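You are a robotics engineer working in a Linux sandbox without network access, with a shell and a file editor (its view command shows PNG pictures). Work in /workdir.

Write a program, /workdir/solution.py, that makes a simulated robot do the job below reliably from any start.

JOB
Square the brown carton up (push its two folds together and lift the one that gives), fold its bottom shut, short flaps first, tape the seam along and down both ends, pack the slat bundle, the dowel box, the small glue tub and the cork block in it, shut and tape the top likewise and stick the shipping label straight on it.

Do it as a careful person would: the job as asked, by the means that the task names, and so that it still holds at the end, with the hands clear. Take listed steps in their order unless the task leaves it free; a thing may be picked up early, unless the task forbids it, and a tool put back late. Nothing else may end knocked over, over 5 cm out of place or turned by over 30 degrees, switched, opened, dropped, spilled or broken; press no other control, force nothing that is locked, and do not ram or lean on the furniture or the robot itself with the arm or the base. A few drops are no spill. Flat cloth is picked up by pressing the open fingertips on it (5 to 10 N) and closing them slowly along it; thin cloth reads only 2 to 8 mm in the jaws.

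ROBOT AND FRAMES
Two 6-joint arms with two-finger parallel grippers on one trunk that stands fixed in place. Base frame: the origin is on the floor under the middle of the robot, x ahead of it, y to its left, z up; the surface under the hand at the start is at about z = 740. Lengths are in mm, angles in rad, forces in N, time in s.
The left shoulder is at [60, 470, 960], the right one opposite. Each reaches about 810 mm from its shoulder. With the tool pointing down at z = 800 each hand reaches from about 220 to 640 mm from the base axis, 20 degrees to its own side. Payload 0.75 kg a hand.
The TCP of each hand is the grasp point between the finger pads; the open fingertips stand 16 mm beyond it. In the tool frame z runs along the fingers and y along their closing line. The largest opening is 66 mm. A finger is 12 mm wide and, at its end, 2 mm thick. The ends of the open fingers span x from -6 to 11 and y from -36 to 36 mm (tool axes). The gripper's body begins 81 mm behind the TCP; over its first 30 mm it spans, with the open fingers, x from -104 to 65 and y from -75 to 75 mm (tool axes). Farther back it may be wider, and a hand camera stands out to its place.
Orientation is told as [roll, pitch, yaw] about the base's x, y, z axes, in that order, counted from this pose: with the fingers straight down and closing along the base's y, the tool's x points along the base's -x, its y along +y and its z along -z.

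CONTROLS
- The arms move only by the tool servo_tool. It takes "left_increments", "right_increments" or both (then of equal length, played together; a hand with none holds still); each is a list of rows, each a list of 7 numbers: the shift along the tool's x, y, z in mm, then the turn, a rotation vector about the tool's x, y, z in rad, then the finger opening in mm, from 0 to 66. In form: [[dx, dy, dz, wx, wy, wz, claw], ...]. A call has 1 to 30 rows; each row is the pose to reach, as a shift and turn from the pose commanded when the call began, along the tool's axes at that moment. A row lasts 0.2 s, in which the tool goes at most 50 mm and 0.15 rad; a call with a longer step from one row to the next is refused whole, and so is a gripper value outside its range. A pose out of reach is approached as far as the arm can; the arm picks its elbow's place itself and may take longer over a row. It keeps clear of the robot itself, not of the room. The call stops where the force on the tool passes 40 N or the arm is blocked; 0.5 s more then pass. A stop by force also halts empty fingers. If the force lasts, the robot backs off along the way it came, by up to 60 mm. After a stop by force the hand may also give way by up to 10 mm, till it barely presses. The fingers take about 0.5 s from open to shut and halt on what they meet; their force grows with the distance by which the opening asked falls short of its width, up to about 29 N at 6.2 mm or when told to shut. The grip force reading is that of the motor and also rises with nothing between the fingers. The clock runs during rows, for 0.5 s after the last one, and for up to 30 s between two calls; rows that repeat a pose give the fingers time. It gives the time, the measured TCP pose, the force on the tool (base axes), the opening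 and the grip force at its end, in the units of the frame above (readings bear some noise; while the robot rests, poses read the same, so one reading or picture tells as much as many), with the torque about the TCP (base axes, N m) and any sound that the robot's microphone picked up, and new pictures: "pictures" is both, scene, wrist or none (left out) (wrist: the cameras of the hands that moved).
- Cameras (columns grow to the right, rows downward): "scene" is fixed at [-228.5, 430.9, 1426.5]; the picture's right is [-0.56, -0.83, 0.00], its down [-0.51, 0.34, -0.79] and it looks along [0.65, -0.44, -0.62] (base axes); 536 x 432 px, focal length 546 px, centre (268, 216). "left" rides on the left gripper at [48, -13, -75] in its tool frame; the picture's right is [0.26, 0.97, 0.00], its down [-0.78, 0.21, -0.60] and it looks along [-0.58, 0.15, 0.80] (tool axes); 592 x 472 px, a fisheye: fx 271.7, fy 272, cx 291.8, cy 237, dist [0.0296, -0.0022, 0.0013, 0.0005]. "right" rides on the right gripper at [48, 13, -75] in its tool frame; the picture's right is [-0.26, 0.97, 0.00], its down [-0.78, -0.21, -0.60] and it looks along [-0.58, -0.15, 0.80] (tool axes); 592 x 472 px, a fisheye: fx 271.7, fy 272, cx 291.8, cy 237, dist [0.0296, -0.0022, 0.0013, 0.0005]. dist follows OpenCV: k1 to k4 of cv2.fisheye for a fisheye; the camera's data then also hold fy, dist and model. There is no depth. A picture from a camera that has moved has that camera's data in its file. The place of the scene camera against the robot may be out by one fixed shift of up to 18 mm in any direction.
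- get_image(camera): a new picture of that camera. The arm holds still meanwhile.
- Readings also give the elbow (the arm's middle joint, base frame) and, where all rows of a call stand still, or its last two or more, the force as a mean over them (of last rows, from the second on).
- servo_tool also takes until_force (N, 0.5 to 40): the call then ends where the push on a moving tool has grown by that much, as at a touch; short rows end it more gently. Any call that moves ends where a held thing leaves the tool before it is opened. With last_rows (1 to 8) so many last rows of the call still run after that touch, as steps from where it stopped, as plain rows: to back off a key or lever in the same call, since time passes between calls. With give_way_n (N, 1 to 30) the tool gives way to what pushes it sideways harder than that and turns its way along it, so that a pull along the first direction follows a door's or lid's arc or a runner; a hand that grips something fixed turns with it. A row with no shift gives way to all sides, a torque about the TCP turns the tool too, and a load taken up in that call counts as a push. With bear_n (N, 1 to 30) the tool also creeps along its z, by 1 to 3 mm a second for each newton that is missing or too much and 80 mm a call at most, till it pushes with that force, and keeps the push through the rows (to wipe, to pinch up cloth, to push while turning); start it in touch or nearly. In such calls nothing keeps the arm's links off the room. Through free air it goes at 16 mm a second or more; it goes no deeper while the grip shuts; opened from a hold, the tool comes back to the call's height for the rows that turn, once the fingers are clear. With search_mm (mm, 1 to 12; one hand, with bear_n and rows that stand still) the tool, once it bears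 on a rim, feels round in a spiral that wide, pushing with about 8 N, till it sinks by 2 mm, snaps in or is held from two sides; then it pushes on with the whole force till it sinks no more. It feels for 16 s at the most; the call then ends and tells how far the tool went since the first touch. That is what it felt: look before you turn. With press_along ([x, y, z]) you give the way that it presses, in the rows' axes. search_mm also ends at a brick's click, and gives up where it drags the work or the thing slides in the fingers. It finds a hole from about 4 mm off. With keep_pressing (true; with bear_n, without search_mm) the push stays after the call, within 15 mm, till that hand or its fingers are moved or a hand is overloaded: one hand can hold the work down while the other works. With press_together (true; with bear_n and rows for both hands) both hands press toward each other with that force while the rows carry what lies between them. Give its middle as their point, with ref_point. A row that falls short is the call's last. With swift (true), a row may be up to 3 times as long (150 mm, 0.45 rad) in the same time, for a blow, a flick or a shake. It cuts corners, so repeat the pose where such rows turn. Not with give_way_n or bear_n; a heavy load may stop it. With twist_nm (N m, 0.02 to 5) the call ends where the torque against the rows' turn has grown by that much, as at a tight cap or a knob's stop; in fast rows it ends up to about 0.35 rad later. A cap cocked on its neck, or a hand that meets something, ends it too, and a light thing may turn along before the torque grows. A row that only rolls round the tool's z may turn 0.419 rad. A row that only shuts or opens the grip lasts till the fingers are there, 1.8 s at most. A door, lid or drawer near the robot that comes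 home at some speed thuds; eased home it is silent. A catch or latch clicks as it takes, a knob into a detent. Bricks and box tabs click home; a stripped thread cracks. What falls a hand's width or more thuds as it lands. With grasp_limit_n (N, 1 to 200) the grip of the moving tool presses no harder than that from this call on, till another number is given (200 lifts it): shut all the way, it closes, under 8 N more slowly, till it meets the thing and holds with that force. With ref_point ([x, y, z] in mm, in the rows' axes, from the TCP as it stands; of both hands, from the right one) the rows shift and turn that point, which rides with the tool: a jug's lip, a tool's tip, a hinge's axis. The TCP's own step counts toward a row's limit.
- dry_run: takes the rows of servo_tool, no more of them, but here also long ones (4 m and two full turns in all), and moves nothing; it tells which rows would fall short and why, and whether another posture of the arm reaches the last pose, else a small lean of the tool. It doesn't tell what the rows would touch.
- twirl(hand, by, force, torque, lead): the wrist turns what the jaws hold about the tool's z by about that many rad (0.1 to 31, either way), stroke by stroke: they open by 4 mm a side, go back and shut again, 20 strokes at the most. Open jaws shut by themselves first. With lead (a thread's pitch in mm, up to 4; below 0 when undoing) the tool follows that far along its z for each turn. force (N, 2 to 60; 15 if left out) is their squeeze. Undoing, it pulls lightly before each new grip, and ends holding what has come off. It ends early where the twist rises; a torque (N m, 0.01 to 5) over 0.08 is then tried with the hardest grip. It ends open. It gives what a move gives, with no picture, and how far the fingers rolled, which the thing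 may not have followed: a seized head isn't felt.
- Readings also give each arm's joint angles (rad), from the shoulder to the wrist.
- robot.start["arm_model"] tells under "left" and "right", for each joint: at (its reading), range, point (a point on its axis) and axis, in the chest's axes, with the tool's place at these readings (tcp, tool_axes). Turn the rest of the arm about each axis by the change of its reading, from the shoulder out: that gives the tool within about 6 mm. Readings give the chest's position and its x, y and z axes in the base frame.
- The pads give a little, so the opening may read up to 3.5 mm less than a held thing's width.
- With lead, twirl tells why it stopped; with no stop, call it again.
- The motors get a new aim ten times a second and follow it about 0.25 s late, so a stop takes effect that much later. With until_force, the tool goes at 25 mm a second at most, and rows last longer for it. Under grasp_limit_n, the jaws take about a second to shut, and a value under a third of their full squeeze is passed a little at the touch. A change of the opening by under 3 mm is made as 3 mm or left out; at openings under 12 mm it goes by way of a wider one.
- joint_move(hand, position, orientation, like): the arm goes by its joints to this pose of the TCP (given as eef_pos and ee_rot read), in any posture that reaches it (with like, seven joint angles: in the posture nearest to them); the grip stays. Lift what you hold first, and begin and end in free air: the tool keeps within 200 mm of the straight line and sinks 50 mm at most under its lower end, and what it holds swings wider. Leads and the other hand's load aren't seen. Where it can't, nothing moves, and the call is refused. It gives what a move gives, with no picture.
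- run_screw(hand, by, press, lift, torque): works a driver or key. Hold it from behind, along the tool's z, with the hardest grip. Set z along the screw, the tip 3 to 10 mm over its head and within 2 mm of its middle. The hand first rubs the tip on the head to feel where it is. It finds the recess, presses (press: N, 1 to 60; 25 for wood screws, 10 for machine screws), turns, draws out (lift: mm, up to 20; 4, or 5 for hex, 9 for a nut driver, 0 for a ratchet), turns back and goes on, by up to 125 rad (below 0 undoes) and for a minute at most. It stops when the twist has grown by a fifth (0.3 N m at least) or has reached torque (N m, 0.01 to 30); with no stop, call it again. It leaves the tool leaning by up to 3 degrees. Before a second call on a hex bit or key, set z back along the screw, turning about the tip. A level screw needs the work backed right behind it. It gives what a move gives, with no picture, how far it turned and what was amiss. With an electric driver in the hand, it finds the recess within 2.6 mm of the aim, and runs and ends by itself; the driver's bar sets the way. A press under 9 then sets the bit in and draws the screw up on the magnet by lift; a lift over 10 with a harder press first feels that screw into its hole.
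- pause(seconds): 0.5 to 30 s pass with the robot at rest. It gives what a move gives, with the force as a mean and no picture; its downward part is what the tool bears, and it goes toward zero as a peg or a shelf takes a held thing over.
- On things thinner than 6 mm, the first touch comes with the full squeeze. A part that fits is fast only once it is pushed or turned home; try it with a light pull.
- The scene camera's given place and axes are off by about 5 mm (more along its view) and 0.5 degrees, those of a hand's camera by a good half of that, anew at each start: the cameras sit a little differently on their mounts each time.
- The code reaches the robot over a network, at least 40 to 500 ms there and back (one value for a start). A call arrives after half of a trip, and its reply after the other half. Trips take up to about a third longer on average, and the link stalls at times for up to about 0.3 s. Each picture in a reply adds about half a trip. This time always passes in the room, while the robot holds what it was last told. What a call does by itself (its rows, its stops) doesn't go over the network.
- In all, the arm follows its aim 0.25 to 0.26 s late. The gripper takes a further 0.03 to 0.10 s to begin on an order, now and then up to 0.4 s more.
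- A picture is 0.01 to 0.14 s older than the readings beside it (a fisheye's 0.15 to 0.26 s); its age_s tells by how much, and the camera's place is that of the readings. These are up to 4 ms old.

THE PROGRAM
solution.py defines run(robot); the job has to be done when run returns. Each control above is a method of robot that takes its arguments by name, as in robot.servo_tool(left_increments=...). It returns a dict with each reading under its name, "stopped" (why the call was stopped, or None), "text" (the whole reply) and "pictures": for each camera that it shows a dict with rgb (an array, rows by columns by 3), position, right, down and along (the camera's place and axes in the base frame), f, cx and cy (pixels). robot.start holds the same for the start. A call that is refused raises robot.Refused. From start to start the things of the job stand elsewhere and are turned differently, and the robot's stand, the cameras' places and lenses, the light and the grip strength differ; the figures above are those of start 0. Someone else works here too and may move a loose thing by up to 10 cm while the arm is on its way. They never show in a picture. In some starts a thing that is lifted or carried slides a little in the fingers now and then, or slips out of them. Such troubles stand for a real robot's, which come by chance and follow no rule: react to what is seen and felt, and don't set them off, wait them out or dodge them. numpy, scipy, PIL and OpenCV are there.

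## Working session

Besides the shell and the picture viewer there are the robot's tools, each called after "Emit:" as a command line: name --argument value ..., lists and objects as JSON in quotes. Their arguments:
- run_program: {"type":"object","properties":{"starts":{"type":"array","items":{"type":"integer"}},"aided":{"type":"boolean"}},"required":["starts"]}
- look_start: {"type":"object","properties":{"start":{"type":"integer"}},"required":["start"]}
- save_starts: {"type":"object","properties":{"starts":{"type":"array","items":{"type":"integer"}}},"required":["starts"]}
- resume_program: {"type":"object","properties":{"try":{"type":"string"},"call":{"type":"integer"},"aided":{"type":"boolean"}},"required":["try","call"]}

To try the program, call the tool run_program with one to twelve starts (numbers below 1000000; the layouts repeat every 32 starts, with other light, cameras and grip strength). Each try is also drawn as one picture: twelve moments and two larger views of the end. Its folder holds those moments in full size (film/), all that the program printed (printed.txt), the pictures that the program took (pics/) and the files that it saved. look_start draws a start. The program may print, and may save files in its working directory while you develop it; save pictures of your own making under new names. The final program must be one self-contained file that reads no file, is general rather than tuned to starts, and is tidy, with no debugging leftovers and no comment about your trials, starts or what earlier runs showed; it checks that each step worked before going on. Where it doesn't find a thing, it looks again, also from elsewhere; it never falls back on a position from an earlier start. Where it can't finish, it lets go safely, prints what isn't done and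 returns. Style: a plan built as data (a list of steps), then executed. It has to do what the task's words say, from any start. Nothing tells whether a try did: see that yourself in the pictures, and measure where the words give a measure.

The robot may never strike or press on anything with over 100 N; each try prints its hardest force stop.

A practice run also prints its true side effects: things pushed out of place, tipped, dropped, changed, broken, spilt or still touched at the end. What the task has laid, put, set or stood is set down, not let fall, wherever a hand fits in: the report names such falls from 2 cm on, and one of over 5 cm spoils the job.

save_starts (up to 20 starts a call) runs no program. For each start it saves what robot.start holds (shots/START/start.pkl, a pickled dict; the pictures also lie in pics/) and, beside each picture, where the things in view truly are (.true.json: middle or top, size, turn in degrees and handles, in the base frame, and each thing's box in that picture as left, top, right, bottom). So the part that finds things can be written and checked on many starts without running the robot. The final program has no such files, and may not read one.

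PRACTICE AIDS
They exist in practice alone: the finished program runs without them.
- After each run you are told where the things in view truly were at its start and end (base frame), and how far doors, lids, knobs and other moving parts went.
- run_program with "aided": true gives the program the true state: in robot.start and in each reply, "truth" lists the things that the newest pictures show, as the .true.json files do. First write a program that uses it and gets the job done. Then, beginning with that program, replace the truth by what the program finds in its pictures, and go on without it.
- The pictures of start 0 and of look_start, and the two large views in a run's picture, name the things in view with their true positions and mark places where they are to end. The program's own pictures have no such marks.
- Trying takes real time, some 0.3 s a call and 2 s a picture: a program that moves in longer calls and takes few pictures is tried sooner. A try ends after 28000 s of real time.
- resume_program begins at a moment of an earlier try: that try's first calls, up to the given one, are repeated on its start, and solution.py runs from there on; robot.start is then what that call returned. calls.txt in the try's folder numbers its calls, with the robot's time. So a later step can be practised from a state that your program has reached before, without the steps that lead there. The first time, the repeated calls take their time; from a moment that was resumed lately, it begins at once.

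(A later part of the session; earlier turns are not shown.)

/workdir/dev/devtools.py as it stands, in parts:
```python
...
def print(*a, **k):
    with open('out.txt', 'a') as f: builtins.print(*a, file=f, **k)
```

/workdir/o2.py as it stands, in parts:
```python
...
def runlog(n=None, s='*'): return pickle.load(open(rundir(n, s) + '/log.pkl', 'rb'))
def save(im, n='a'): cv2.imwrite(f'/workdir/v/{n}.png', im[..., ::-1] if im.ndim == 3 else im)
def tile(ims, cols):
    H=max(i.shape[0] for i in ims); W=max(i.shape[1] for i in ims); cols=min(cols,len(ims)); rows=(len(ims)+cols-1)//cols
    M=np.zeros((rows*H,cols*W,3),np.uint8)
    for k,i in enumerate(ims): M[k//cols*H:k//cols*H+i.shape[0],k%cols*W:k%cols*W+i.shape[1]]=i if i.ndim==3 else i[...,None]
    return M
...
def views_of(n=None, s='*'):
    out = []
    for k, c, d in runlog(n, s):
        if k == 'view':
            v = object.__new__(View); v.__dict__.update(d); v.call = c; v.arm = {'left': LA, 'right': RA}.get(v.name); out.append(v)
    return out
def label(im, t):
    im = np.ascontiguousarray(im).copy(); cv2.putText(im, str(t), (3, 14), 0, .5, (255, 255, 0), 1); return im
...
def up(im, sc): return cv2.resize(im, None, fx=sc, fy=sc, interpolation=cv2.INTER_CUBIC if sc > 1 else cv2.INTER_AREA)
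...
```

Emit:
run_program --starts '[32,33,34,35,36,37,38,39]' --aided true

```text
start 32: the program ran to its end; ended at 775 s after 354 calls; force stops 0; side effects: none; picture: runs/089_start32/film.png
truly, at the start (base frame, mm): brown carton middle [425.0, 41.0, 742.0], turned -72.0 degrees; slat bundle middle [485.0, 257.0, 755.0], turned 96.0 degrees; brown carton inside top [388.0, 29.0, 818.0], turned -72.0 degrees; dowel box middle [342.0, 241.0, 757.0], turned 29.0 degrees; small glue tub middle [594.0, 127.0, 757.0], turned -51.0 degrees; cork block middle [408.0, 394.0, 754.0], turned -35.0 degrees; shipping label middle [438.0, -535.0, 815.0], turned -85.0 degrees; brown carton back bottom flap middle [392.0, -127.0, 751.0], turned to 0.0 degrees (shut 90.0, open 0.0); brown carton right bottom flap middle [407.0, -160.0, 744.0], turned to -0.0 degrees (shut 90.0, open 0.0); brown carton front bottom flap middle [346.0, 15.0, 742.0], turned to 0.0 degrees (shut 90.0, open 0.0); brown carton back wall middle [472.0, -101.0, 751.0], turned to 178.0 degrees (shut 90.0, open 0.0); brown carton left bottom flap middle [339.0, 50.0, 748.0], turned to 0.0 degrees (shut 90.0, open 0.0); brown carton right wall middle [483.0, -135.0, 744.0], turned to 2.0 degrees (shut 90.0, open 0.0); brown carton left wall middle [414.0, 75.0, 748.0], turned to 2.0 degrees (shut 90.0, open 0.0); brown carton left top flap middle [490.0, 99.0, 748.0], turned to 0.0 degrees (shut 90.0, open 0.0); brown carton back top flap middle [552.0, -75.0, 751.0], turned to 0.0 degrees (shut 90.0, open 0.0)
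truly, at the end (base frame, mm): brown carton middle [353.0, -40.0, 787.0], turned 154.0 degrees; slat bundle middle [342.0, 47.0, 762.0], turned 64.0 degrees; brown carton inside top [387.0, 28.0, 748.0], turned 154.0 degrees; dowel box middle [332.0, 245.0, 757.0], turned 27.0 degrees; small glue tub middle [594.0, 127.0, 757.0], turned -51.0 degrees; cork block middle [408.0, 394.0, 754.0], turned -35.0 degrees; shipping label middle [438.0, -535.0, 815.0], turned -85.0 degrees; brown carton right top flap middle [284.0, 79.0, 867.0], turned to -0.0 degrees (shut 90.0, open 0.0); brown carton front top flap middle [353.0, -40.0, 871.0], turned to 0.5 degrees (shut 90.0, open 0.0); brown carton back top flap middle [415.0, 100.0, 871.0], turned to 0.3 degrees (shut 90.0, open 0.0); brown carton right wall middle [284.0, 80.0, 787.0], turned to 87.6 degrees (shut 90.0, open 0.0); brown carton left top flap middle [484.0, -20.0, 867.0], turned to 0.0 degrees (shut 90.0, open 0.0); brown carton back wall middle [416.0, 100.0, 787.0], turned to 92.4 degrees (shut 90.0, open 0.0); brown carton right bottom flap middle [319.0, 64.0, 746.0], turned to 89.8 degrees (shut 90.0, open 0.0); brown carton front bottom flap middle [370.0, -6.0, 742.0], turned to 90.1 degrees (shut 90.0, open 0.0); brown carton back bottom flap middle [399.0, 66.0, 742.0], turned to 90.1 degrees (shut 90.0, open 0.0)
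truly, parts that move: brown carton back bottom flap turns from 90 (shut) to 0 (open) degrees: 0 at the start, -7 to 90.3 on the way, 90.1 at the end; brown carton right bottom flap turns from 90 (shut) to 0 (open) degrees: -0 at the start, -0 to 97.5 on the way, 89.8 at the end; brown carton front bottom flap turns from 90 (shut) to 0 (open) degrees: 0 at the start, -1.5 to 90.3 on the way, 90.1 at the end; brown carton back wall turns from 90 (shut) to 0 (open) degrees: 178 at the start, 45 to 178 on the way, 92.4 at the end; brown carton left bottom flap turns from 90 (shut) to 0 (open) degrees: 0 at the start, 0 to 96.2 on the way, 89.8 at the end; brown carton right wall turns from 90 (shut) to 0 (open) degrees: 2 at the start, 2 to 88.9 on the way, 87.6 at the end; brown carton left wall turns from 90 (shut) to 0 (open) degrees: 2 at the start, 2 to 135 on the way, 87.6 at the end; brown carton left top flap turns from 90 (shut) to 0 (open) degrees: 0 at the start, 0 to 0 on the way, 0 at the end

start 33: the program ran to its end; ended at 297 s after 148 calls; force stops 0; side effects: none; picture: runs/089_start33/film.png
truly, at the start (base frame, mm): brown carton middle [426.0, 124.0, 742.0], turned -58.0 degrees; slat bundle middle [515.0, 337.0, 755.0], turned -40.0 degrees; brown carton inside top [392.0, 103.0, 818.0], turned -58.0 degrees; dowel box middle [382.0, 453.0, 757.0], turned 111.0 degrees; small glue tub middle [750.0, 412.0, 757.0], turned 111.0 degrees; cork block middle [675.0, 229.0, 754.0], turned 29.0 degrees; shipping label middle [642.0, -399.0, 815.0], turned -91.0 degrees; brown carton front bottom flap middle [355.0, 79.0, 742.0], turned to 0.0 degrees (shut 90.0, open 0.0); brown carton left bottom flap middle [339.0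, 111.0, 748.0], turned to 0.0 degrees (shut 90.0, open 0.0); brown carton back bottom flap middle [435.0, -48.0, 751.0], turned to 0.0 degrees (shut 90.0, open 0.0); brown carton left top flap middle [475.0, 196.0, 748.0], turned to 0.0 degrees (shut 90.0, open 0.0); brown carton left wall middle [407.0, 153.0, 748.0], turned to 2.0 degrees (shut 90.0, open 0.0); brown carton back wall middle [506.0, -3.0, 751.0], turned to 178.0 degrees (shut 90.0, open 0.0); brown carton front top flap middle [497.0, 168.0, 742.0], turned to 0.0 degrees (shut 90.0, open 0.0); red tape gun middle [483.0, -215.0, 769.0], turned 15.0 degrees; brown carton back top flap middle [577.0, 42.0, 751.0], turned to 0.0 degrees (shut 90.0, open 0.0)
truly, at the end (base frame, mm): brown carton middle [451.0, 166.0, 742.0], turned -40.0 degrees; slat bundle middle [515.0, 337.0, 755.0], turned -40.0 degrees; brown carton inside top [426.0, 136.0, 818.0], turned -40.0 degrees; dowel box middle [382.0, 453.0, 757.0], turned 111.0 degrees; small glue tub middle [750.0, 412.0, 757.0], turned 111.0 degrees; cork block middle [675.0, 229.0, 754.0], turned 29.0 degrees; shipping label middle [642.0, -399.0, 815.0], turned -91.0 degrees; brown carton left bottom flap middle [373.0, 128.0, 748.0], turned to 0.2 degrees (shut 90.0, open 0.0); brown carton left wall middle [424.0, 189.0, 748.0], turned to 2.0 degrees (shut 90.0, open 0.0); brown carton front bottom flap middle [397.0, 102.0, 742.0], turned to 0.2 degrees (shut 90.0, open 0.0); brown carton left top flap middle [476.0, 250.0, 748.0], turned to 0.3 degrees (shut 90.0, open 0.0); brown carton back bottom flap middle [512.0, 6.0, 751.0], turned to 0.2 degrees (shut 90.0, open 0.0); brown carton front top flap middle [505.0, 231.0, 742.0], turned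 to 0.0 degrees (shut 90.0, open 0.0); brown carton right bottom flap middle [541.0, -14.0, 744.0], turned to 0.2 degrees (shut 90.0, open 0.0); red tape gun middle [500.0, -287.0, 769.0], turned 39.0 degrees; brown carton back wall middle [566.0, 70.0, 751.0], turned to 178.0 degrees (shut 90.0, open 0.0)
truly, parts that move: brown carton front bottom flap turns from 90 (shut) to 0 (open) degrees: 0 at the start, 0 to 0.2 on the way, 0.2 at the end; brown carton left bottom flap turns from 90 (shut) to 0 (open) degrees: 0 at the start, 0 to 0.2 on the way, 0.2 at the end; brown carton back bottom flap turns from 90 (shut) to 0 (open) degrees: 0 at the start, 0 to 0.2 on the way, 0.2 at the end; brown carton left top flap turns from 90 (shut) to 0 (open) degrees: 0 at the start, 0 to 0.3 on the way, 0.3 at the end; brown carton left wall turns from 90 (shut) to 0 (open) degrees: 2 at the start, 2 to 10.5 on the way, 2 at the end; brown carton back wall turns from 90 (shut) to 0 (open) degrees: 178 at the start, 169.5 to 178 on the way, 178 at the end; brown carton front top flap turns from 90 (shut) to 0 (open) degrees: 0 at the start, 0 to 0.1 on the way, 0 at the end; brown carton back top flap turns from 90 (shut) to 0 (open) degrees: 0 at the start, -0.1 to 0.1 on the way, -0.1 at the end

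start 34: the program ran to its end; ended at 1078 s after 557 calls; force stops 0; side effects: pk carton front bottom is still touched; picture: runs/089_start34/film.png
truly, at the start (base frame, mm): slat bundle middle [395.0, 321.0, 755.0], turned -42.0 degrees; brown carton inside top [367.0, 101.0, 818.0], turned -104.0 degrees; dowel box middle [339.0, 501.0, 757.0], turned 130.0 degrees; small glue tub middle [599.0, 429.0, 757.0], turned 166.0 degrees; cork block middle [546.0, 237.0, 754.0], turned 172.0 degrees; shipping label middle [396.0, -437.0, 815.0], turned -116.0 degrees; brown carton back bottom flap middle [289.0, -34.0, 751.0], turned to 0.0 degrees (shut 90.0, open 0.0); brown carton back wall middle [370.0, -54.0, 751.0], turned to 178.0 degrees (shut 90.0, open 0.0); brown carton front bottom flap middle [324.0, 112.0, 742.0], turned to 0.0 degrees (shut 90.0, open 0.0); brown carton left bottom flap middle [336.0, 145.0, 748.0], turned to 0.0 degrees (shut 90.0, open 0.0); brown carton left wall middle [414.0, 126.0, 748.0], turned to 2.0 degrees (shut 90.0, open 0.0); brown carton back top flap middle [452.0, -74.0, 751.0], turned to 0.0 degrees (shut 90.0, open 0.0); brown carton front top flap middle [487.0, 72.0, 742.0], turned to 0.0 degrees (shut 90.0, open 0.0); brown carton left top flap middle [492.0, 107.0, 748.0], turned to 0.0 degrees (shut 90.0, open 0.0); red tape gun middle [518.0, -211.0, 769.0], turned 19.0 degrees
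truly, at the end (base frame, mm): brown carton middle [236.0, -59.0, 836.0], turned 133.0 degrees; slat bundle middle [274.0, 11.0, 816.0], turned 29.0 degrees; dowel box middle [312.0, -70.0, 774.0], turned 46.0 degrees; cork block middle [324.0, -81.0, 801.0], turned 46.0 degrees; shipping label middle [396.0, -437.0, 815.0], turned -116.0 degrees; brown carton right top flap middle [265.0, 29.0, 936.0], turned to 45.8 degrees (shut 90.0, open 0.0); brown carton back top flap middle [374.0, 24.0, 907.0], turned to -0.2 degrees (shut 90.0, open 0.0); brown carton front top flap middle [268.0, -85.0, 909.0], turned to 1.6 degrees (shut 90.0, open 0.0); brown carton right wall middle [223.0, 68.0, 890.0], turned to 87.9 degrees (shut 90.0, open 0.0); brown carton back wall middle [343.0, 52.0, 833.0], turned to 92.1 degrees (shut 90.0, open 0.0); brown carton left top flap middle [357.0, -74.0, 849.0], turned to 61.5 degrees (shut 90.0, open 0.0); brown carton right bottom flap middle [231.0, 58.0, 834.0], turned to 89.7 degrees (shut 90.0, open 0.0); brown carton back bottom flap middle [299.0, 40.0, 795.0], turned to 89.8 degrees (shut 90.0, open 0.0); brown carton left wall middle [356.0, -74.0, 780.0], turned to 87.9 degrees (shut 90.0, open 0.0); brown carton left bottom flap middle [317.0, -37.0, 762.0], turned to 89.7 degrees (shut 90.0, open 0.0)
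truly, parts that move: brown carton back bottom flap turns from 90 (shut) to 0 (open) degrees: 0 at the start, -6.2 to 90.3 on the way, 89.8 at the end; brown carton back wall turns from 90 (shut) to 0 (open) degrees: 178 at the start, 45 to 178 on the way, 92.1 at the end; brown carton front bottom flap turns from 90 (shut) to 0 (open) degrees: 0 at the start, -1.5 to 90.3 on the way, 90 at the end; brown carton left bottom flap turns from 90 (shut) to 0 (open) degrees: 0 at the start, 0 to 93.4 on the way, 89.7 at the end; brown carton left wall turns from 90 (shut) to 0 (open) degrees: 2 at the start, 2 to 135 on the way, 87.9 at the end; brown carton back top flap turns from 90 (shut) to 0 (open) degrees: 0 at the start, -2.8 to 1.9 on the way, -0.2 at the end; brown carton front top flap turns from 90 (shut) to 0 (open) degrees: 0 at the start, -0.6 to 37.6 on the way, 1.6 at the end; brown carton left top flap turns from 90 (shut) to 0 (open) degrees: 0 at the start, 0 to 104.4 on the way, 61.5 at the end

start 35: the program ran to its end; ended at 1326 s after 690 calls; force stops 0; side effects: none; picture: runs/089_start35/film.png
truly, at the start (base frame, mm): brown carton middle [429.0, 84.0, 742.0], turned -116.0 degrees; slat bundle middle [366.0, 324.0, 755.0], turned -133.0 degrees; brown carton inside top [393.0, 101.0, 818.0], turned -116.0 degrees; dowel box middle [344.0, 459.0, 757.0], turned -177.0 degrees; small glue tub middle [578.0, 335.0, 757.0], turned 95.0 degrees; cork block middle [446.0, 533.0, 754.0], turned 179.0 degrees; shipping label middle [393.0, -426.0, 815.0], turned -65.0 degrees; brown carton back bottom flap middle [288.0, -15.0, 751.0], turned to 0.0 degrees (shut 90.0, open 0.0); brown carton left bottom flap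 middle [372.0, 150.0, 748.0], turned to 0.0 degrees (shut 90.0, open 0.0); brown carton back wall middle [363.0, -51.0, 751.0], turned to 178.0 degrees (shut 90.0, open 0.0); brown carton front bottom flap middle [353.0, 120.0, 742.0], turned to 0.0 degrees (shut 90.0, open 0.0); brown carton back top flap middle [439.0, -88.0, 751.0], turned to 0.0 degrees (shut 90.0, open 0.0); brown carton left wall middle [444.0, 115.0, 748.0], turned to 2.0 degrees (shut 90.0, open 0.0); brown carton front top flap middle [504.0, 47.0, 742.0], turned to 0.0 degrees (shut 90.0, open 0.0); brown carton left top flap middle [516.0, 81.0, 748.0], turned to 0.0 degrees (shut 90.0, open 0.0); red tape gun middle [460.0, -231.0, 769.0], turned -1.0 degrees
truly, at the end (base frame, mm): brown carton middle [322.0, -216.0, 787.0], turned 150.0 degrees; shipping label middle [329.0, -75.0, 835.0], turned -24.0 degrees; brown carton front top flap middle [342.0, -183.0, 833.0], turned to 90.2 degrees (shut 90.0, open 0.0); brown carton right top flap middle [295.0, -110.0, 829.0], turned to 89.8 degrees (shut 90.0, open 0.0); brown carton back top flap middle [375.0, -113.0, 833.0], turned to 90.2 degrees (shut 90.0, open 0.0); brown carton left top flap middle [421.0, -187.0, 829.0], turned to 89.8 degrees (shut 90.0, open 0.0); brown carton right wall middle [262.0, -92.0, 787.0], turned to 87.4 degrees (shut 90.0, open 0.0); brown carton back wall middle [394.0, -80.0, 787.0], turned to 92.6 degrees (shut 90.0, open 0.0); brown carton left wall middle [455.0, -205.0, 787.0], turned to 87.4 degrees (shut 90.0, open 0.0); label feeder middle [416.0, -416.0, 777.0], turned -65.0 degrees
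truly, parts that move: brown carton back bottom flap turns from 90 (shut) to 0 (open) degrees: 0 at the start, -6.8 to 90.3 on the way, 90 at the end; brown carton left bottom flap turns from 90 (shut) to 0 (open) degrees: 0 at the start, 0 to 96.8 on the way, 89.7 at the end; brown carton back wall turns from 90 (shut) to 0 (open) degrees: 178 at the start, 45 to 178 on the way, 92.6 at the end; brown carton front bottom flap turns from 90 (shut) to 0 (open) degrees: 0 at the start, -1.5 to 90.3 on the way, 90 at the end; brown carton back top flap turns from 90 (shut) to 0 (open) degrees: 0 at the start, -2.8 to 90.3 on the way, 90.2 at the end; brown carton left wall turns from 90 (shut) to 0 (open) degrees: 2 at the start, 2 to 135 on the way, 87.4 at the end; brown carton front top flap turns from 90 (shut) to 0 (open) degrees: 0 at the start, -0.6 to 90.3 on the way, 90.2 at the end; brown carton left top flap turns from 90 (shut) to 0 (open) degrees: 0 at the start, 0 to 96.6 on the way, 89.8 at the end

start 36: the program ran to its end; ended at 745 s after 360 calls; force stops 0; side effects: none; picture: runs/089_start36/film.png
truly, at the start (base frame, mm): brown carton middle [415.0, 90.0, 742.0], turned -94.0 degrees; slat bundle middle [486.0, 263.0, 755.0], turned -8.0 degrees; brown carton inside top [375.0, 93.0, 818.0], turned -94.0 degrees; dowel box middle [466.0, 383.0, 757.0], turned -78.0 degrees; small glue tub middle [589.0, 445.0, 757.0], turned 171.0 degrees; cork block middle [710.0, 354.0, 754.0], turned -101.0 degrees; shipping label middle [478.0, -455.0, 815.0], turned -86.0 degrees; brown carton back bottom flap middle [321.0, -54.0, 751.0], turned to 0.0 degrees (shut 90.0, open 0.0); brown carton back wall middle [404.0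, -60.0, 751.0], turned to 178.0 degrees (shut 90.0, open 0.0); brown carton front bottom flap middle [331.0, 96.0, 742.0], turned to 0.0 degrees (shut 90.0, open 0.0); brown carton left bottom flap middle [338.0, 131.0, 748.0], turned to 0.0 degrees (shut 90.0, open 0.0); brown carton left wall middle [417.0, 125.0, 748.0], turned to 2.0 degrees (shut 90.0, open 0.0); brown carton back top flap middle [488.0, -66.0, 751.0], turned to 0.0 degrees (shut 90.0, open 0.0); brown carton front top flap middle [499.0, 84.0, 742.0], turned to 0.0 degrees (shut 90.0, open 0.0); brown carton left top flap middle [497.0, 119.0, 748.0], turned to 0.0 degrees (shut 90.0, open 0.0); red tape gun middle [488.0, -299.0, 769.0], turned 3.0 degrees
truly, at the end (base frame, mm): brown carton middle [362.0, -133.0, 861.0], turned -33.0 degrees; slat bundle middle [567.0, 288.0, 755.0], turned 45.0 degrees; brown carton inside top [405.0, -69.0, 901.0], turned -33.0 degrees; dowel box middle [466.0, 383.0, 757.0], turned -78.0 degrees; small glue tub middle [589.0, 445.0, 757.0], turned 171.0 degrees; cork block middle [710.0, 354.0, 754.0], turned -101.0 degrees; shipping label middle [478.0, -455.0, 815.0], turned -86.0 degrees; red tape gun middle [491.0, -330.0, 769.0], turned -1.0 degrees; brown carton back bottom flap middle [431.0, -40.0, 907.0], turned to 90.1 degrees (shut 90.0, open 0.0); label feeder middle [504.0, -453.0, 777.0], turned -86.0 degrees; brown carton left bottom flap middle [345.0, -31.0, 903.0], turned to 89.8 degrees (shut 90.0, open 0.0); brown carton back wall middle [452.0, -8.0, 861.0], turned to 92.5 degrees (shut 90.0, open 0.0); brown carton front bottom flap middle [383.0, -101.0, 907.0], turned to 90.1 degrees (shut 90.0, open 0.0); brown carton right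 bottom flap middle [470.0, -110.0, 903.0], turned to 89.8 degrees (shut 90.0, open 0.0); brown carton left wall middle [314.0, -9.0, 861.0], turned to 87.5 degrees (shut 90.0, open 0.0); brown carton right wall middle [501.0, -132.0, 861.0], turned to 87.5 degrees (shut 90.0, open 0.0)
truly, parts that move: brown carton back bottom flap turns from 90 (shut) to 0 (open) degrees: 0 at the start, -6.7 to 90.3 on the way, 90.1 at the end; brown carton back wall turns from 90 (shut) to 0 (open) degrees: 178 at the start, 45 to 178 on the way, 92.5 at the end; brown carton front bottom flap turns from 90 (shut) to 0 (open) degrees: 0 at the start, -1.5 to 90.3 on the way, 90.1 at the end; brown carton left bottom flap turns from 90 (shut) to 0 (open) degrees: 0 at the start, 0 to 94.1 on the way, 89.8 at the end; brown carton left wall turns from 90 (shut) to 0 (open) degrees: 2 at the start, 2 to 135 on the way, 87.5 at the end; brown carton back top flap turns from 90 (shut) to 0 (open) degrees: 0 at the start, -2.9 to 2.1 on the way, 0.3 at the end; brown carton front top flap turns from 90 (shut) to 0 (open) degrees: 0 at the start, 0 to 7 on the way, 1.3 at the end; brown carton left top flap turns from 90 (shut) to 0 (open) degrees: 0 at the start, 0 to 0 on the way, 0 at the end

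start 37: the program ran to its end; ended at 363 s after 170 calls; force stops 2, the hardest at 44 N; side effects: none; picture: runs/089_start37/film.png
truly, at the start (base frame, mm): brown carton middle [445.0, 234.0, 742.0], turned -76.0 degrees; slat bundle middle [466.0, 394.0, 755.0], turned 177.0 degrees; brown carton inside top [407.0, 224.0, 818.0], turned -76.0 degrees; dowel box middle [420.0, 503.0, 757.0], turned -86.0 degrees; small glue tub middle [696.0, 239.0, 757.0], turned 92.0 degrees; cork block middle [682.0, 426.0, 754.0], turned 79.0 degrees; shipping label middle [610.0, -351.0, 815.0], turned -93.0 degrees; brown carton back bottom flap middle [399.0, 68.0, 751.0], turned to 0.0 degrees (shut 90.0, open 0.0); brown carton back wall middle [481.0, 88.0, 751.0], turned to 178.0 degrees (shut 90.0, open 0.0); brown carton front bottom flap middle [364.0, 214.0, 742.0], turned to 0.0 degrees (shut 90.0, open 0.0); brown carton left bottom flap middle [359.0, 249.0, 748.0], turned to 0.0 degrees (shut 90.0, open 0.0); brown carton left wall middle [437.0, 268.0, 748.0], turned to 2.0 degrees (shut 90.0, open 0.0); brown carton left top flap middle [514.0, 287.0, 748.0], turned to 0.0 degrees (shut 90.0, open 0.0); brown carton front top flap middle [527.0, 254.0, 742.0], turned to 0.0 degrees (shut 90.0, open 0.0); brown carton back top flap middle [562.0, 108.0, 751.0], turned to 0.0 degrees (shut 90.0, open 0.0); red tape gun middle [609.0, -200.0, 769.0], turned 4.0 degrees
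truly, at the end (base frame, mm): brown carton middle [447.0, 251.0, 742.0], turned -84.0 degrees; slat bundle middle [590.0, 462.0, 755.0], turned -90.0 degrees; brown carton inside top [407.0, 247.0, 818.0], turned -84.0 degrees; dowel box middle [420.0, 503.0, 757.0], turned -86.0 degrees; small glue tub middle [696.0, 239.0, 757.0], turned 92.0 degrees; cork block middle [682.0, 426.0, 754.0], turned 79.0 degrees; shipping label middle [610.0, -351.0, 815.0], turned -93.0 degrees; brown carton left wall middle [443.0, 288.0, 759.0], turned to 10.4 degrees (shut 90.0, open 0.0); brown carton left bottom flap middle [363.0, 279.0, 759.0], turned to -0.4 degrees (shut 90.0, open 0.0); brown carton left top flap middle [522.0, 296.0, 759.0], turned to 0.1 degrees (shut 90.0, open 0.0); brown carton front bottom flap middle [364.0, 242.0, 742.0], turned to 0.8 degrees (shut 90.0, open 0.0); brown carton front top flap middle [530.0, 261.0, 742.0], turned to 0.6 degrees (shut 90.0, open 0.0); brown carton back wall middle [463.0, 105.0, 773.0], turned to 169.6 degrees (shut 90.0, open 0.0); brown carton back bottom flap middle [380.0, 95.0, 773.0], turned to 0.1 degrees (shut 90.0, open 0.0); brown carton right bottom flap middle [388.0, 60.0, 755.0], turned to 0.3 degrees (shut 90.0, open 0.0); brown carton back top flap middle [546.0, 114.0, 773.0], turned to -0.0 degrees (shut 90.0, open 0.0)
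truly, parts that move: brown carton back bottom flap turns from 90 (shut) to 0 (open) degrees: 0 at the start, 0 to 0.1 on the way, 0.1 at the end; brown carton back wall turns from 90 (shut) to 0 (open) degrees: 178 at the start, 136.8 to 178 on the way, 169.6 at the end; brown carton front bottom flap turns from 90 (shut) to 0 (open) degrees: 0 at the start, 0 to 1.1 on the way, 0.8 at the end; brown carton left bottom flap turns from 90 (shut) to 0 (open) degrees: 0 at the start, -0.6 to 0 on the way, -0.4 at the end; brown carton left wall turns from 90 (shut) to 0 (open) degrees: 2 at the start, 2 to 43.2 on the way, 10.4 at the end; brown carton left top flap turns from 90 (shut) to 0 (open) degrees: 0 at the start, 0 to 0.1 on the way, 0.1 at the end; brown carton front top flap turns from 90 (shut) to 0 (open) degrees: 0 at the start, 0 to 0.6 on the way, 0.6 at the end; brown carton back top flap turns from 90 (shut) to 0 (open) degrees: 0 at the start, 0 to 0 on the way, -0 at the end

start 38: the program ran to its end; ended at 1738 s after 840 calls; force stops 0; side effects: none; picture: runs/089_start38/film.png
truly, at the start (base frame, mm): brown carton middle [432.0, 159.0, 742.0], turned -96.0 degrees; slat bundle middle [372.0, 364.0, 755.0], turned -10.0 degrees; brown carton inside top [393.0, 163.0, 818.0], turned -96.0 degrees; dowel box middle [328.0, 547.0, 757.0], turned -101.0 degrees; small glue tub middle [505.0, 551.0, 757.0], turned 64.0 degrees; cork block middle [518.0, 361.0, 754.0], turned 89.0 degrees; shipping label middle [482.0, -364.0, 815.0], turned -117.0 degrees; brown carton back bottom flap middle [335.0, 18.0, 751.0], turned to 0.0 degrees (shut 90.0, open 0.0); brown carton back wall middle [418.0, 10.0, 751.0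], turned to 178.0 degrees (shut 90.0, open 0.0); brown carton front bottom flap middle [349.0, 167.0, 742.0], turned to 0.0 degrees (shut 90.0, open 0.0); brown carton left bottom flap middle [356.0, 202.0, 748.0], turned to 0.0 degrees (shut 90.0, open 0.0); brown carton left wall middle [436.0, 194.0, 748.0], turned to 2.0 degrees (shut 90.0, open 0.0); brown carton back top flap middle [501.0, 2.0, 751.0], turned to 0.0 degrees (shut 90.0, open 0.0); brown carton front top flap middle [516.0, 151.0, 742.0], turned to 0.0 degrees (shut 90.0, open 0.0); brown carton left top flap middle [515.0, 186.0, 748.0], turned to 0.0 degrees (shut 90.0, open 0.0); red tape gun middle [457.0, -187.0, 769.0], turned 8.0 degrees
truly, at the end (base frame, mm): brown carton middle [456.0, -36.0, 787.0], turned 147.0 degrees; shipping label middle [482.0, 2.0, 835.0], turned 56.0 degrees; label feeder middle [505.0, -376.0, 777.0], turned -117.0 degrees; red tape gun middle [455.0, -185.0, 769.0], turned 10.0 degrees; brown carton right wall middle [404.0, 90.0, 787.0], turned to 89.6 degrees (shut 90.0, open 0.0); brown carton right top flap middle [436.0, 69.0, 829.0], turned to 89.7 degrees (shut 90.0, open 0.0); brown carton back top flap middle [518.0, 62.0, 833.0], turned to 90.0 degrees (shut 90.0, open 0.0); brown carton back wall middle [539.0, 94.0, 787.0], turned to 90.4 degrees (shut 90.0, open 0.0)
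truly, parts that move: brown carton back bottom flap turns from 90 (shut) to 0 (open) degrees: 0 at the start, -6.7 to 90.3 on the way, 90 at the end; brown carton back wall turns from 90 (shut) to 0 (open) degrees: 178 at the start, 45 to 178 on the way, 90.4 at the end; brown carton front bottom flap turns from 90 (shut) to 0 (open) degrees: 0 at the start, -1.5 to 90.3 on the way, 90 at the end; brown carton left bottom flap turns from 90 (shut) to 0 (open) degrees: 0 at the start, 0 to 93.4 on the way, 89.7 at the end; brown carton left wall turns from 90 (shut) to 0 (open) degrees: 2 at the start, 2 to 135 on the way, 89.6 at the end; brown carton back top flap turns from 90 (shut) to 0 (open) degrees: 0 at the start, -3.6 to 90.3 on the way, 90 at the end; brown carton front top flap turns from 90 (shut) to 0 (open) degrees: 0 at the start, -1.4 to 90.3 on the way, 90.1 at the end; brown carton left top flap turns from 90 (shut) to 0 (open) degrees: 0 at the start, 0 to 98.5 on the way, 89.7 at the end

start 39: the program ran to its end; ended at 1035 s after 553 calls; force stops 0; side effects: pk carton front bottom is still touched; picture: runs/089_start39/film.png
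truly, at the start (base frame, mm): brown carton middle [483.0, 125.0, 742.0], turned -90.0 degrees; slat bundle middle [392.0, 342.0, 755.0], turned 162.0 degrees; brown carton inside top [443.0, 125.0, 818.0], turned -90.0 degrees; dowel box middle [538.0, 524.0, 757.0], turned -123.0 degrees; small glue tub middle [534.0, 377.0, 757.0], turned -156.0 degrees; cork block middle [679.0, 153.0, 754.0], turned -161.0 degrees; shipping label middle [543.0, -395.0, 815.0], turned -90.0 degrees; brown carton back bottom flap middle [399.0, -25.0, 751.0], turned to 0.0 degrees (shut 90.0, open 0.0); brown carton front bottom flap middle [399.0, 125.0, 742.0], turned to 0.0 degrees (shut 90.0, open 0.0); brown carton back wall middle [483.0, -25.0, 751.0], turned to 178.0 degrees (shut 90.0, open 0.0); brown carton left bottom flap middle [403.0, 160.0, 748.0], turned to 0.0 degrees (shut 90.0, open 0.0); brown carton left wall middle [483.0, 160.0, 748.0], turned to 2.0 degrees (shut 90.0, open 0.0); brown carton back top flap middle [567.0, -25.0, 751.0], turned to 0.0 degrees (shut 90.0, open 0.0); brown carton front top flap middle [567.0, 125.0, 742.0], turned to 0.0 degrees (shut 90.0, open 0.0); brown carton left top flap middle [563.0, 160.0, 748.0], turned to 0.0 degrees (shut 90.0, open 0.0); red tape gun middle [512.0, -241.0, 769.0], turned 10.0 degrees
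truly, at the end (base frame, mm): brown carton middle [232.0, -55.0, 839.0], turned 135.0 degrees; slat bundle middle [271.0, 9.0, 814.0], turned -141.0 degrees; dowel box middle [314.0, -54.0, 774.0], turned -131.0 degrees; cork block middle [319.0, -73.0, 801.0], turned 49.0 degrees; shipping label middle [543.0, -395.0, 815.0], turned -90.0 degrees; brown carton right top flap middle [260.0, 31.0, 940.0], turned to 45.6 degrees (shut 90.0, open 0.0); brown carton back top flap middle [368.0, 33.0, 908.0], turned to -1.2 degrees (shut 90.0, open 0.0); brown carton front top flap middle [267.0, -83.0, 910.0], turned to 1.4 degrees (shut 90.0, open 0.0); brown carton right wall middle [215.0, 69.0, 896.0], turned to 87.7 degrees (shut 90.0, open 0.0); brown carton back wall middle [334.0, 60.0, 836.0], turned to 92.3 degrees (shut 90.0, open 0.0); brown carton right bottom flap middle [222.0, 61.0, 840.0], turned to 89.7 degrees (shut 90.0, open 0.0); brown carton left top flap middle [354.0, -65.0, 848.0], turned to 62.6 degrees (shut 90.0, open 0.0); brown carton back bottom flap middle [289.0, 47.0, 798.0], turned to 89.8 degrees (shut 90.0, open 0.0); brown carton left wall middle [351.0, -65.0, 779.0], turned to 87.7 degrees (shut 90.0, open 0.0); brown carton left bottom flap middle [310.0, -29.0, 763.0], turned to 89.7 degrees (shut 90.0, open 0.0)
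truly, parts that move: brown carton back bottom flap turns from 90 (shut) to 0 (open) degrees: 0 at the start, -3.7 to 90.3 on the way, 89.8 at the end; brown carton front bottom flap turns from 90 (shut) to 0 (open) degrees: 0 at the start, -1.5 to 90.3 on the way, 90 at the end; brown carton back wall turns from 90 (shut) to 0 (open) degrees: 178 at the start, 45 to 178 on the way, 92.3 at the end; brown carton left bottom flap turns from 90 (shut) to 0 (open) degrees: 0 at the start, 0 to 93.7 on the way, 89.7 at the end; brown carton left wall turns from 90 (shut) to 0 (open) degrees: 2 at the start, 2 to 135 on the way, 87.7 at the end; brown carton back top flap turns from 90 (shut) to 0 (open) degrees: 0 at the start, -1.9 to 2.7 on the way, -1.2 at the end; brown carton front top flap turns from 90 (shut) to 0 (open) degrees: 0 at the start, -0.3 to 36.5 on the way, 1.4 at the end; brown carton left top flap turns from 90 (shut) to 0 (open) degrees: 0 at the start, 0 to 104.2 on the way, 62.6 at the end
```

```bash
cd /workdir
grep -H "Trying\|DONE\|CRASH\|REFUSED" runs/089_start*/out.txt | cut -c15-190
```

```text
32/out.txt:Trying to pack the slat bundle: the slat is not in the carton.
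32/out.txt:Trying to pack the slat bundle: the slat is not to be seen.
32/out.txt:NOT DONE pack the slat bundle
33/out.txt:Trying to square the carton up: stopped in row 4 (right hand): the arm was blocked; the commanded pose is now the measured one.
33/out.txt:Trying to square the carton up: the hands cannot get there.
33/out.txt:NOT DONE square the carton up
34/out.txt:Trying to shut and tape the top: the carton is not where it should be.
34/out.txt:Trying to shut and tape the top: the carton is not where it should be.
34/out.txt:NOT DONE shut and tape the top
35/out.txt:Trying to stick the label on: stopped in row 7 (right hand): the held thing left the tool; the commanded pose is now the measured one.
35/out.txt:Trying to stick the label on: the carton is not where it should be.
35/out.txt:Trying to let go: the hands cannot get there.
35/out.txt:NOT DONE stick the label on
36/out.txt:Trying to shut and tape the bottom: stopped in row 9 (right hand): the held thing left the tool; the commanded pose is now the measured one.
36/out.txt:  REFUSED 342 servo_tool row 1 steps farther than a row can; nothing moved 0
36/out.txt:Trying to shut and tape the bottom: row 1 steps farther than a row can; nothing moved.
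36/out.txt:NOT DONE shut and tape the bottom
37/out.txt:Trying to square the carton up: stopped in row 14 (left hand): the force on the tool passed its limit at 40 N (the readings are from after the stop); the commanded p
37/out.txt:Trying to square the carton up: stopped in row 15 (left hand): the force on the tool passed its limit at 44 N (the readings are from after the stop); the commanded p
37/out.txt:NOT DONE square the carton up
38/out.txt:Trying to press the label on: the carton is not where it should be.
38/out.txt:ALL DONE 236
39/out.txt:Trying to shut and tape the top: the carton is not where it should be.
39/out.txt:Trying to shut and tape the top: the carton is not where it should be.
39/out.txt:NOT DONE shut and tape the top
```

```bash
cd /workdir && tail -22 runs/089_start32/out.txt | cut -c1-130; SKIP=G,grip,down python3 f.py 89 33; SKIP=G,grip,down python3 f.py 89 37
```

```text
  pick 20.0 l0
  pick 20.0 r0
  C#323 603 0.73 385 30 789 y-27 c93 [1 0 0 0] e1.4
  L#326 slat 0 0.00 347 47 755 y-116 e 4 0 -7 y0
  L#326 feeder 33 0.50 439 -534 815 y-85 e -1 1 0 y-0
  L#326 cork 29 0.58 409 395 752 y-34 e 0 1 -2 y1
  L#326 gun 114 0.78 495 -381 769 y-1
  L#326 tub 37 0.74 595 127 756 y-175 e -1 0 -1 y0
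  L#326 dowel 12 0.61 333 245 756 y-153 e 0 0 -1 y0
CK 5.-1 start_afresh call 326 t=730
  in slat 0.28 -57 11 -2
  L#331 slat 1 0.32 393 -60 755 y-25 e 50 -107 -7 y-89
  pick 20.0 l0
  L#335 slat 1 0.31 393 -60 755 y-26 e 50 -107 -7 y-90
  pick 20.0 l0
  L#339 slat 0 0.00 347 47 755 y-116 e 4 0 -7 y0
  pick 20.0 l0
  L#343 slat 0 0.00 347 47 755 y-116 e 4 0 -7 y0
  pick 20.0 l0
  L#347 slat 0 0.00 347 47 755 y-116 e 4 0 -7 y0
Trying to pack the slat bundle: the slat is not to be seen.
NOT DONE pack the slat bundle

==089_start33
<survey 44>; spot gun 9.1 505., -290., 30; ! 59 row 6 right hand: the held thing left the tool; <make_room 90>; touch 2.3 4.2; contact 0.8 17.3; ! 117 row 4 right hand: the arm was blocked; stop #117 l 364 235 757 err 2.2 0 2.7 -0.5 -0.2 0.2 F 1 0 1 w 0.0 18.8; stop #117 r 541 -68 799 err 1.8 0.4 3.3 -0.1 -0.7 0.3 F 1 1 -1 w 66.1 0.5; Trying to square the carton up: row 4 right hand: the arm was blocked; the commanded pose is now the measured one.; L#141 dowel -4 0.00 382 454 757 y-70 e 0 1 0 y-1; <start_afresh 141>; pick -inf; left -1, -1, 9, 11, 11, 9, 4, 4, 4, 4; ease 12, 15, 15, 15, 13, 15, 17, 20, 19, 22, 23, 23; dist 78, 43, 43, 45, 45, 37, 29, 21, 10, 22, 60, 51; ball 10 8 462 207 862 12 15 64 -93.; right -99, -99, -99, -99, -99, -99, -99, -99, -99, -99; None, None, None, None, None, None, None, None, None, None, None, None, None, None, None, None, None, None, None; Trying to square the carton up: the hands cannot get there.; NOT DONE square the carton up

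==089_start37
<survey 44>; spot slat 8.0 585., 465., 90; spot gun 3.7 655., -140., 30; <make_room 104>; touch 1.1 4.4; contact 0.7 19.2; ! 125 row 14 left hand: the force on the tool passed its limit at 40 N the readings are from after the stop; stop #125 l 413 352 756 err 5.5 -6.9 1.4 0.4 0.7 1.9 F 2 -0 0 w 0.0 20.0; stop #125 r 478 29 870 err -9.5 12 69.4 8 1.7 1.2 F -4 -7 0 w 65.9 1.2; Trying to square the carton up: row 14 left hand: the force on the tool passed its limit at 40 N the readings are from after the stop; the commanded pose is now the measured one.; <start_afresh 149>; ! 161 row 15 left hand: the force on the tool passed its limit at 44 N the readings are from after the stop; stop #161 l 426 369 756 err 5.8 -2.9 1.7 0.7 -0.6 0.7 F 1 1 1 w 0.0 20.4; stop #161 r 462 39 862 err -9.3 32.7 67.5 5.9 0.4 1.1 F -8 -11 1 w 65.9 0.5; Trying to square the carton up: row 15 left hand: the force on the tool passed its limit at 44 N the readings are from after the stop; the commanded pose is now the measured one.; NOT DONE square the carton up
```

```bash
cd /workdir && grep -n -A14 "CK 4.2" runs/089_start32/out.txt | cut -c1-130; grep -A8 "CK 1.1" runs/089_start33/out.txt | cut -c1-130;  grep -A8 "CK 1.1" runs/089_start37/out.txt | cut -c1-130; cat > /tmp/j2.py <<'E'
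from o2 import *
for s, lo, hi in ((33, 98, 117), (37, 112, 125)):
    print('start', s)
    for k, c, x in runlog(89, s):
        if k == 'play' and lo <= c <= hi:
            print(c, len(next(iter(x.values()))['rows']), *[f"{n[0]} {r['now'][:3, 3].round()} e{(r['now'] - r['aim'])[:3, 3].round()} F{r['force'].round()}".replace('.', '').replace('  ', ' ') for n, r in x.items()])
ims = [label(up(v.rgb, .6), v.call) for s, cs in ((33, (113, 114, 115)), (32, range(305, 316))) for v in views_of(89, s) if v.call in cs]
save(tile(ims[:9], 3))
E
rm -f v/a.png; ./py /tmp/j2.py
```

```text
90:CK 4.2 park call 271 t=650
91-  L#273 slat 67 0.67 487 259 753 y-84 e 1 -1 -2 y0
92-  L#275 slat 67 0.66 487 259 753 y-84 e 1 -1 -2 y0
93-  pick 10.0 l0
94-  L#279 slat 40 0.65 487 258 753 y-85 e 0 -1 -2 y-1
95-  grip slat 45.4 22.2 [ 0.6 -0.1  0.3]
96-  pick -0.7 l0
97-  C#291 193 0.60 385 29 790 y-26 c92 [0 1 1 0] e2.6
98-  pick -1.3 l0
99-  G#294 slat 32 0.56 d -2 0 3 r [0.5 0.5 1.1] w45.4 true -1 0 3
100-  down -1 -1 -3 | 0 0 3
101-  P slat True -45 -2 -28 yaw 90 tilt 0
102-  in slat 0.33 -72 -1 3
103-Trying to pack the slat bundle: the slat is not in the carton.
104-  pick 20.0 l0
CK 1.1 make_room call 90 t=185
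  slide 130
  pick 10.3 l3 r6
  C#103 131 0.50 467 61 746 y-58 c3 [0 0 0 0] e0.5
  touch 2.3 4.2
  contact 0.8 17.3
  ! 117 stopped in row 4 (right hand): the arm was blocked
   stop #117 l [364. 235. 757.] err [2.2 0.  2.7] [-0.5 -0.2  0.2] F [1. 0. 1.] w 0.0 18.8
   stop #117 r [541. -68. 799.] err [1.8 0.4 3.3] [-0.1 -0.7  0.3] F [ 1.  1. -1.] w 66.1 0.5
CK 1.1 make_room call 104 t=220
  slide 130
  pick 14.3 l0 r6
  C#111 193 0.55 458 162 747 y-76 c2 [0 0 0 0] e1.9
  touch 1.1 4.4
  contact 0.7 19.2
  C#124 152 0.51 456 175 763 y-77 c13 [0 0 1 0] e1.5
  ! 125 stopped in row 14 (left hand): the force on the tool passed its limit at 40 N (the readings are from after the stop)
   stop #125 l [413. 352. 756.] err [ 5.5 -6.9  1.4] [0.4 0.7 1.9] F [ 2. -0.  0.] w 0.0 20.0
start 33
98 2 r [554 -86 817] e[ 5 -3 0] F[-5 -4 2]
99 2 r [546 -82 816] e[-4 1 -1] F[10 6 -3]
100 2 l [359 233 800] e[-0 -1 1] F[-0 -1 -5] r [551 -85 819] e[ 2 -1 1] F[-10 -6  2]
104 6 l [363 234 770] e[ 1 -1 2] F[-4 1 2] r [551 -87 776] e[ 1 -2 -1] F[-3 -2 2]
105 2 l [361 235 768] e[-1 0 0] F[-2 -0 2] r [548 -82 777] e[-1 2 -0] F[ 8 5 -4]
106 2 r [552 -85 779] e[ 3 -0 2] F[10 7 -5]
107 2 r [549 -84 778] e[-0 1 1] F[ 5 3 -3]
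108 2 r [550 -84 779] e[1 1 2] F[3 3 0]
109 8 l [362 236 757] e[0 1 2] F[-8 6 14] r [551 -85 767] e[ 2 -0 5] F[-7 -4 11]
110 9 r [543 -73 773] e[ 2 -2 -2] F[-9 -6 3]
111 2 r [544 -71 778] e[ 3 -1 1] F[ 3 0 -4]
112 2 r [545 -70 778] e[ 5 -1 4] F[-3 -2 2]
113 2 r [545 -69 776] e[ 5 -0 5] F[-2 -2 4]
114 7 l [362 236 757] e[0 1 2] F[-11 12 14] r [544 -67 776] e[4 1 4] F[ 1 -10  4]
115 7 r [541 -68 797] e[1 1 1] F[12 -1 -5]
116 6 l [363 235 757] e[2 0 2] F[-12 14 15] r [540 -66 798] e[0 2 2] F[13 -9 -3]
start 37
112 6 l [407 361 768] e[-1 1 -0] F[-4 0 4] r [492 -2 776] e[ 0 -0 -1] F[ 0 -0 2]
113 8 l [407 361 756] e[-1 1 1] F[-7 3 13] r [492 -2 767] e[ 0 -1 5] F[-10 -12 13]
114 9 r [492 10 774] e[ 4 -4 -1] F[ -8 -11  3]
115 2 r [492 11 775] e[ 5 -4 -2] F[ -7 -11  2]
116 2 r [492 13 776] e[ 4 -3 -1] F[ -8 -10  3]
117 2 r [492 13 776] e[ 5 -4 -1] F[ -8 -11  2]
118 7 l [407 360 756] e[-1 1 1] F[-7 9 12] r [487 18 776] e[-1 1 -0] F[ -6 -17  4]
119 7 r [485 19 798] e[-3 2 -2] F[ 4 -5 -5]
120 6 l [407 360 756] e[-1 1 1] F[-11 15 13] r [485 22 804] e[-2 5 4] F[ 7 -9 -2]
121 5 l [407 360 756] e[-1 1 1] F[-9 19 16] r [485 22 805] e[-2 5 5] F[ 7 -11 -3]Traceback (most recent call last):
  File "/tmp/j2.py", line 8, in <module>
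    save(tile(ims[:9], 3))
         ~~~~^^^^^^^^^^^^
  File "/workdir/o2.py", line 15, in tile
    H=max(i.shape[0] for i in ims); W=max(i.shape[1] for i in ims); cols=min(cols,len(ims)); rows=(len(ims)+cols-1)//cols
ValueError: max() iterable argument is empty
```

View /workdir/v/a.png

```text
The path /workdir/v/a.png does not exist. Please provide a valid path.
```

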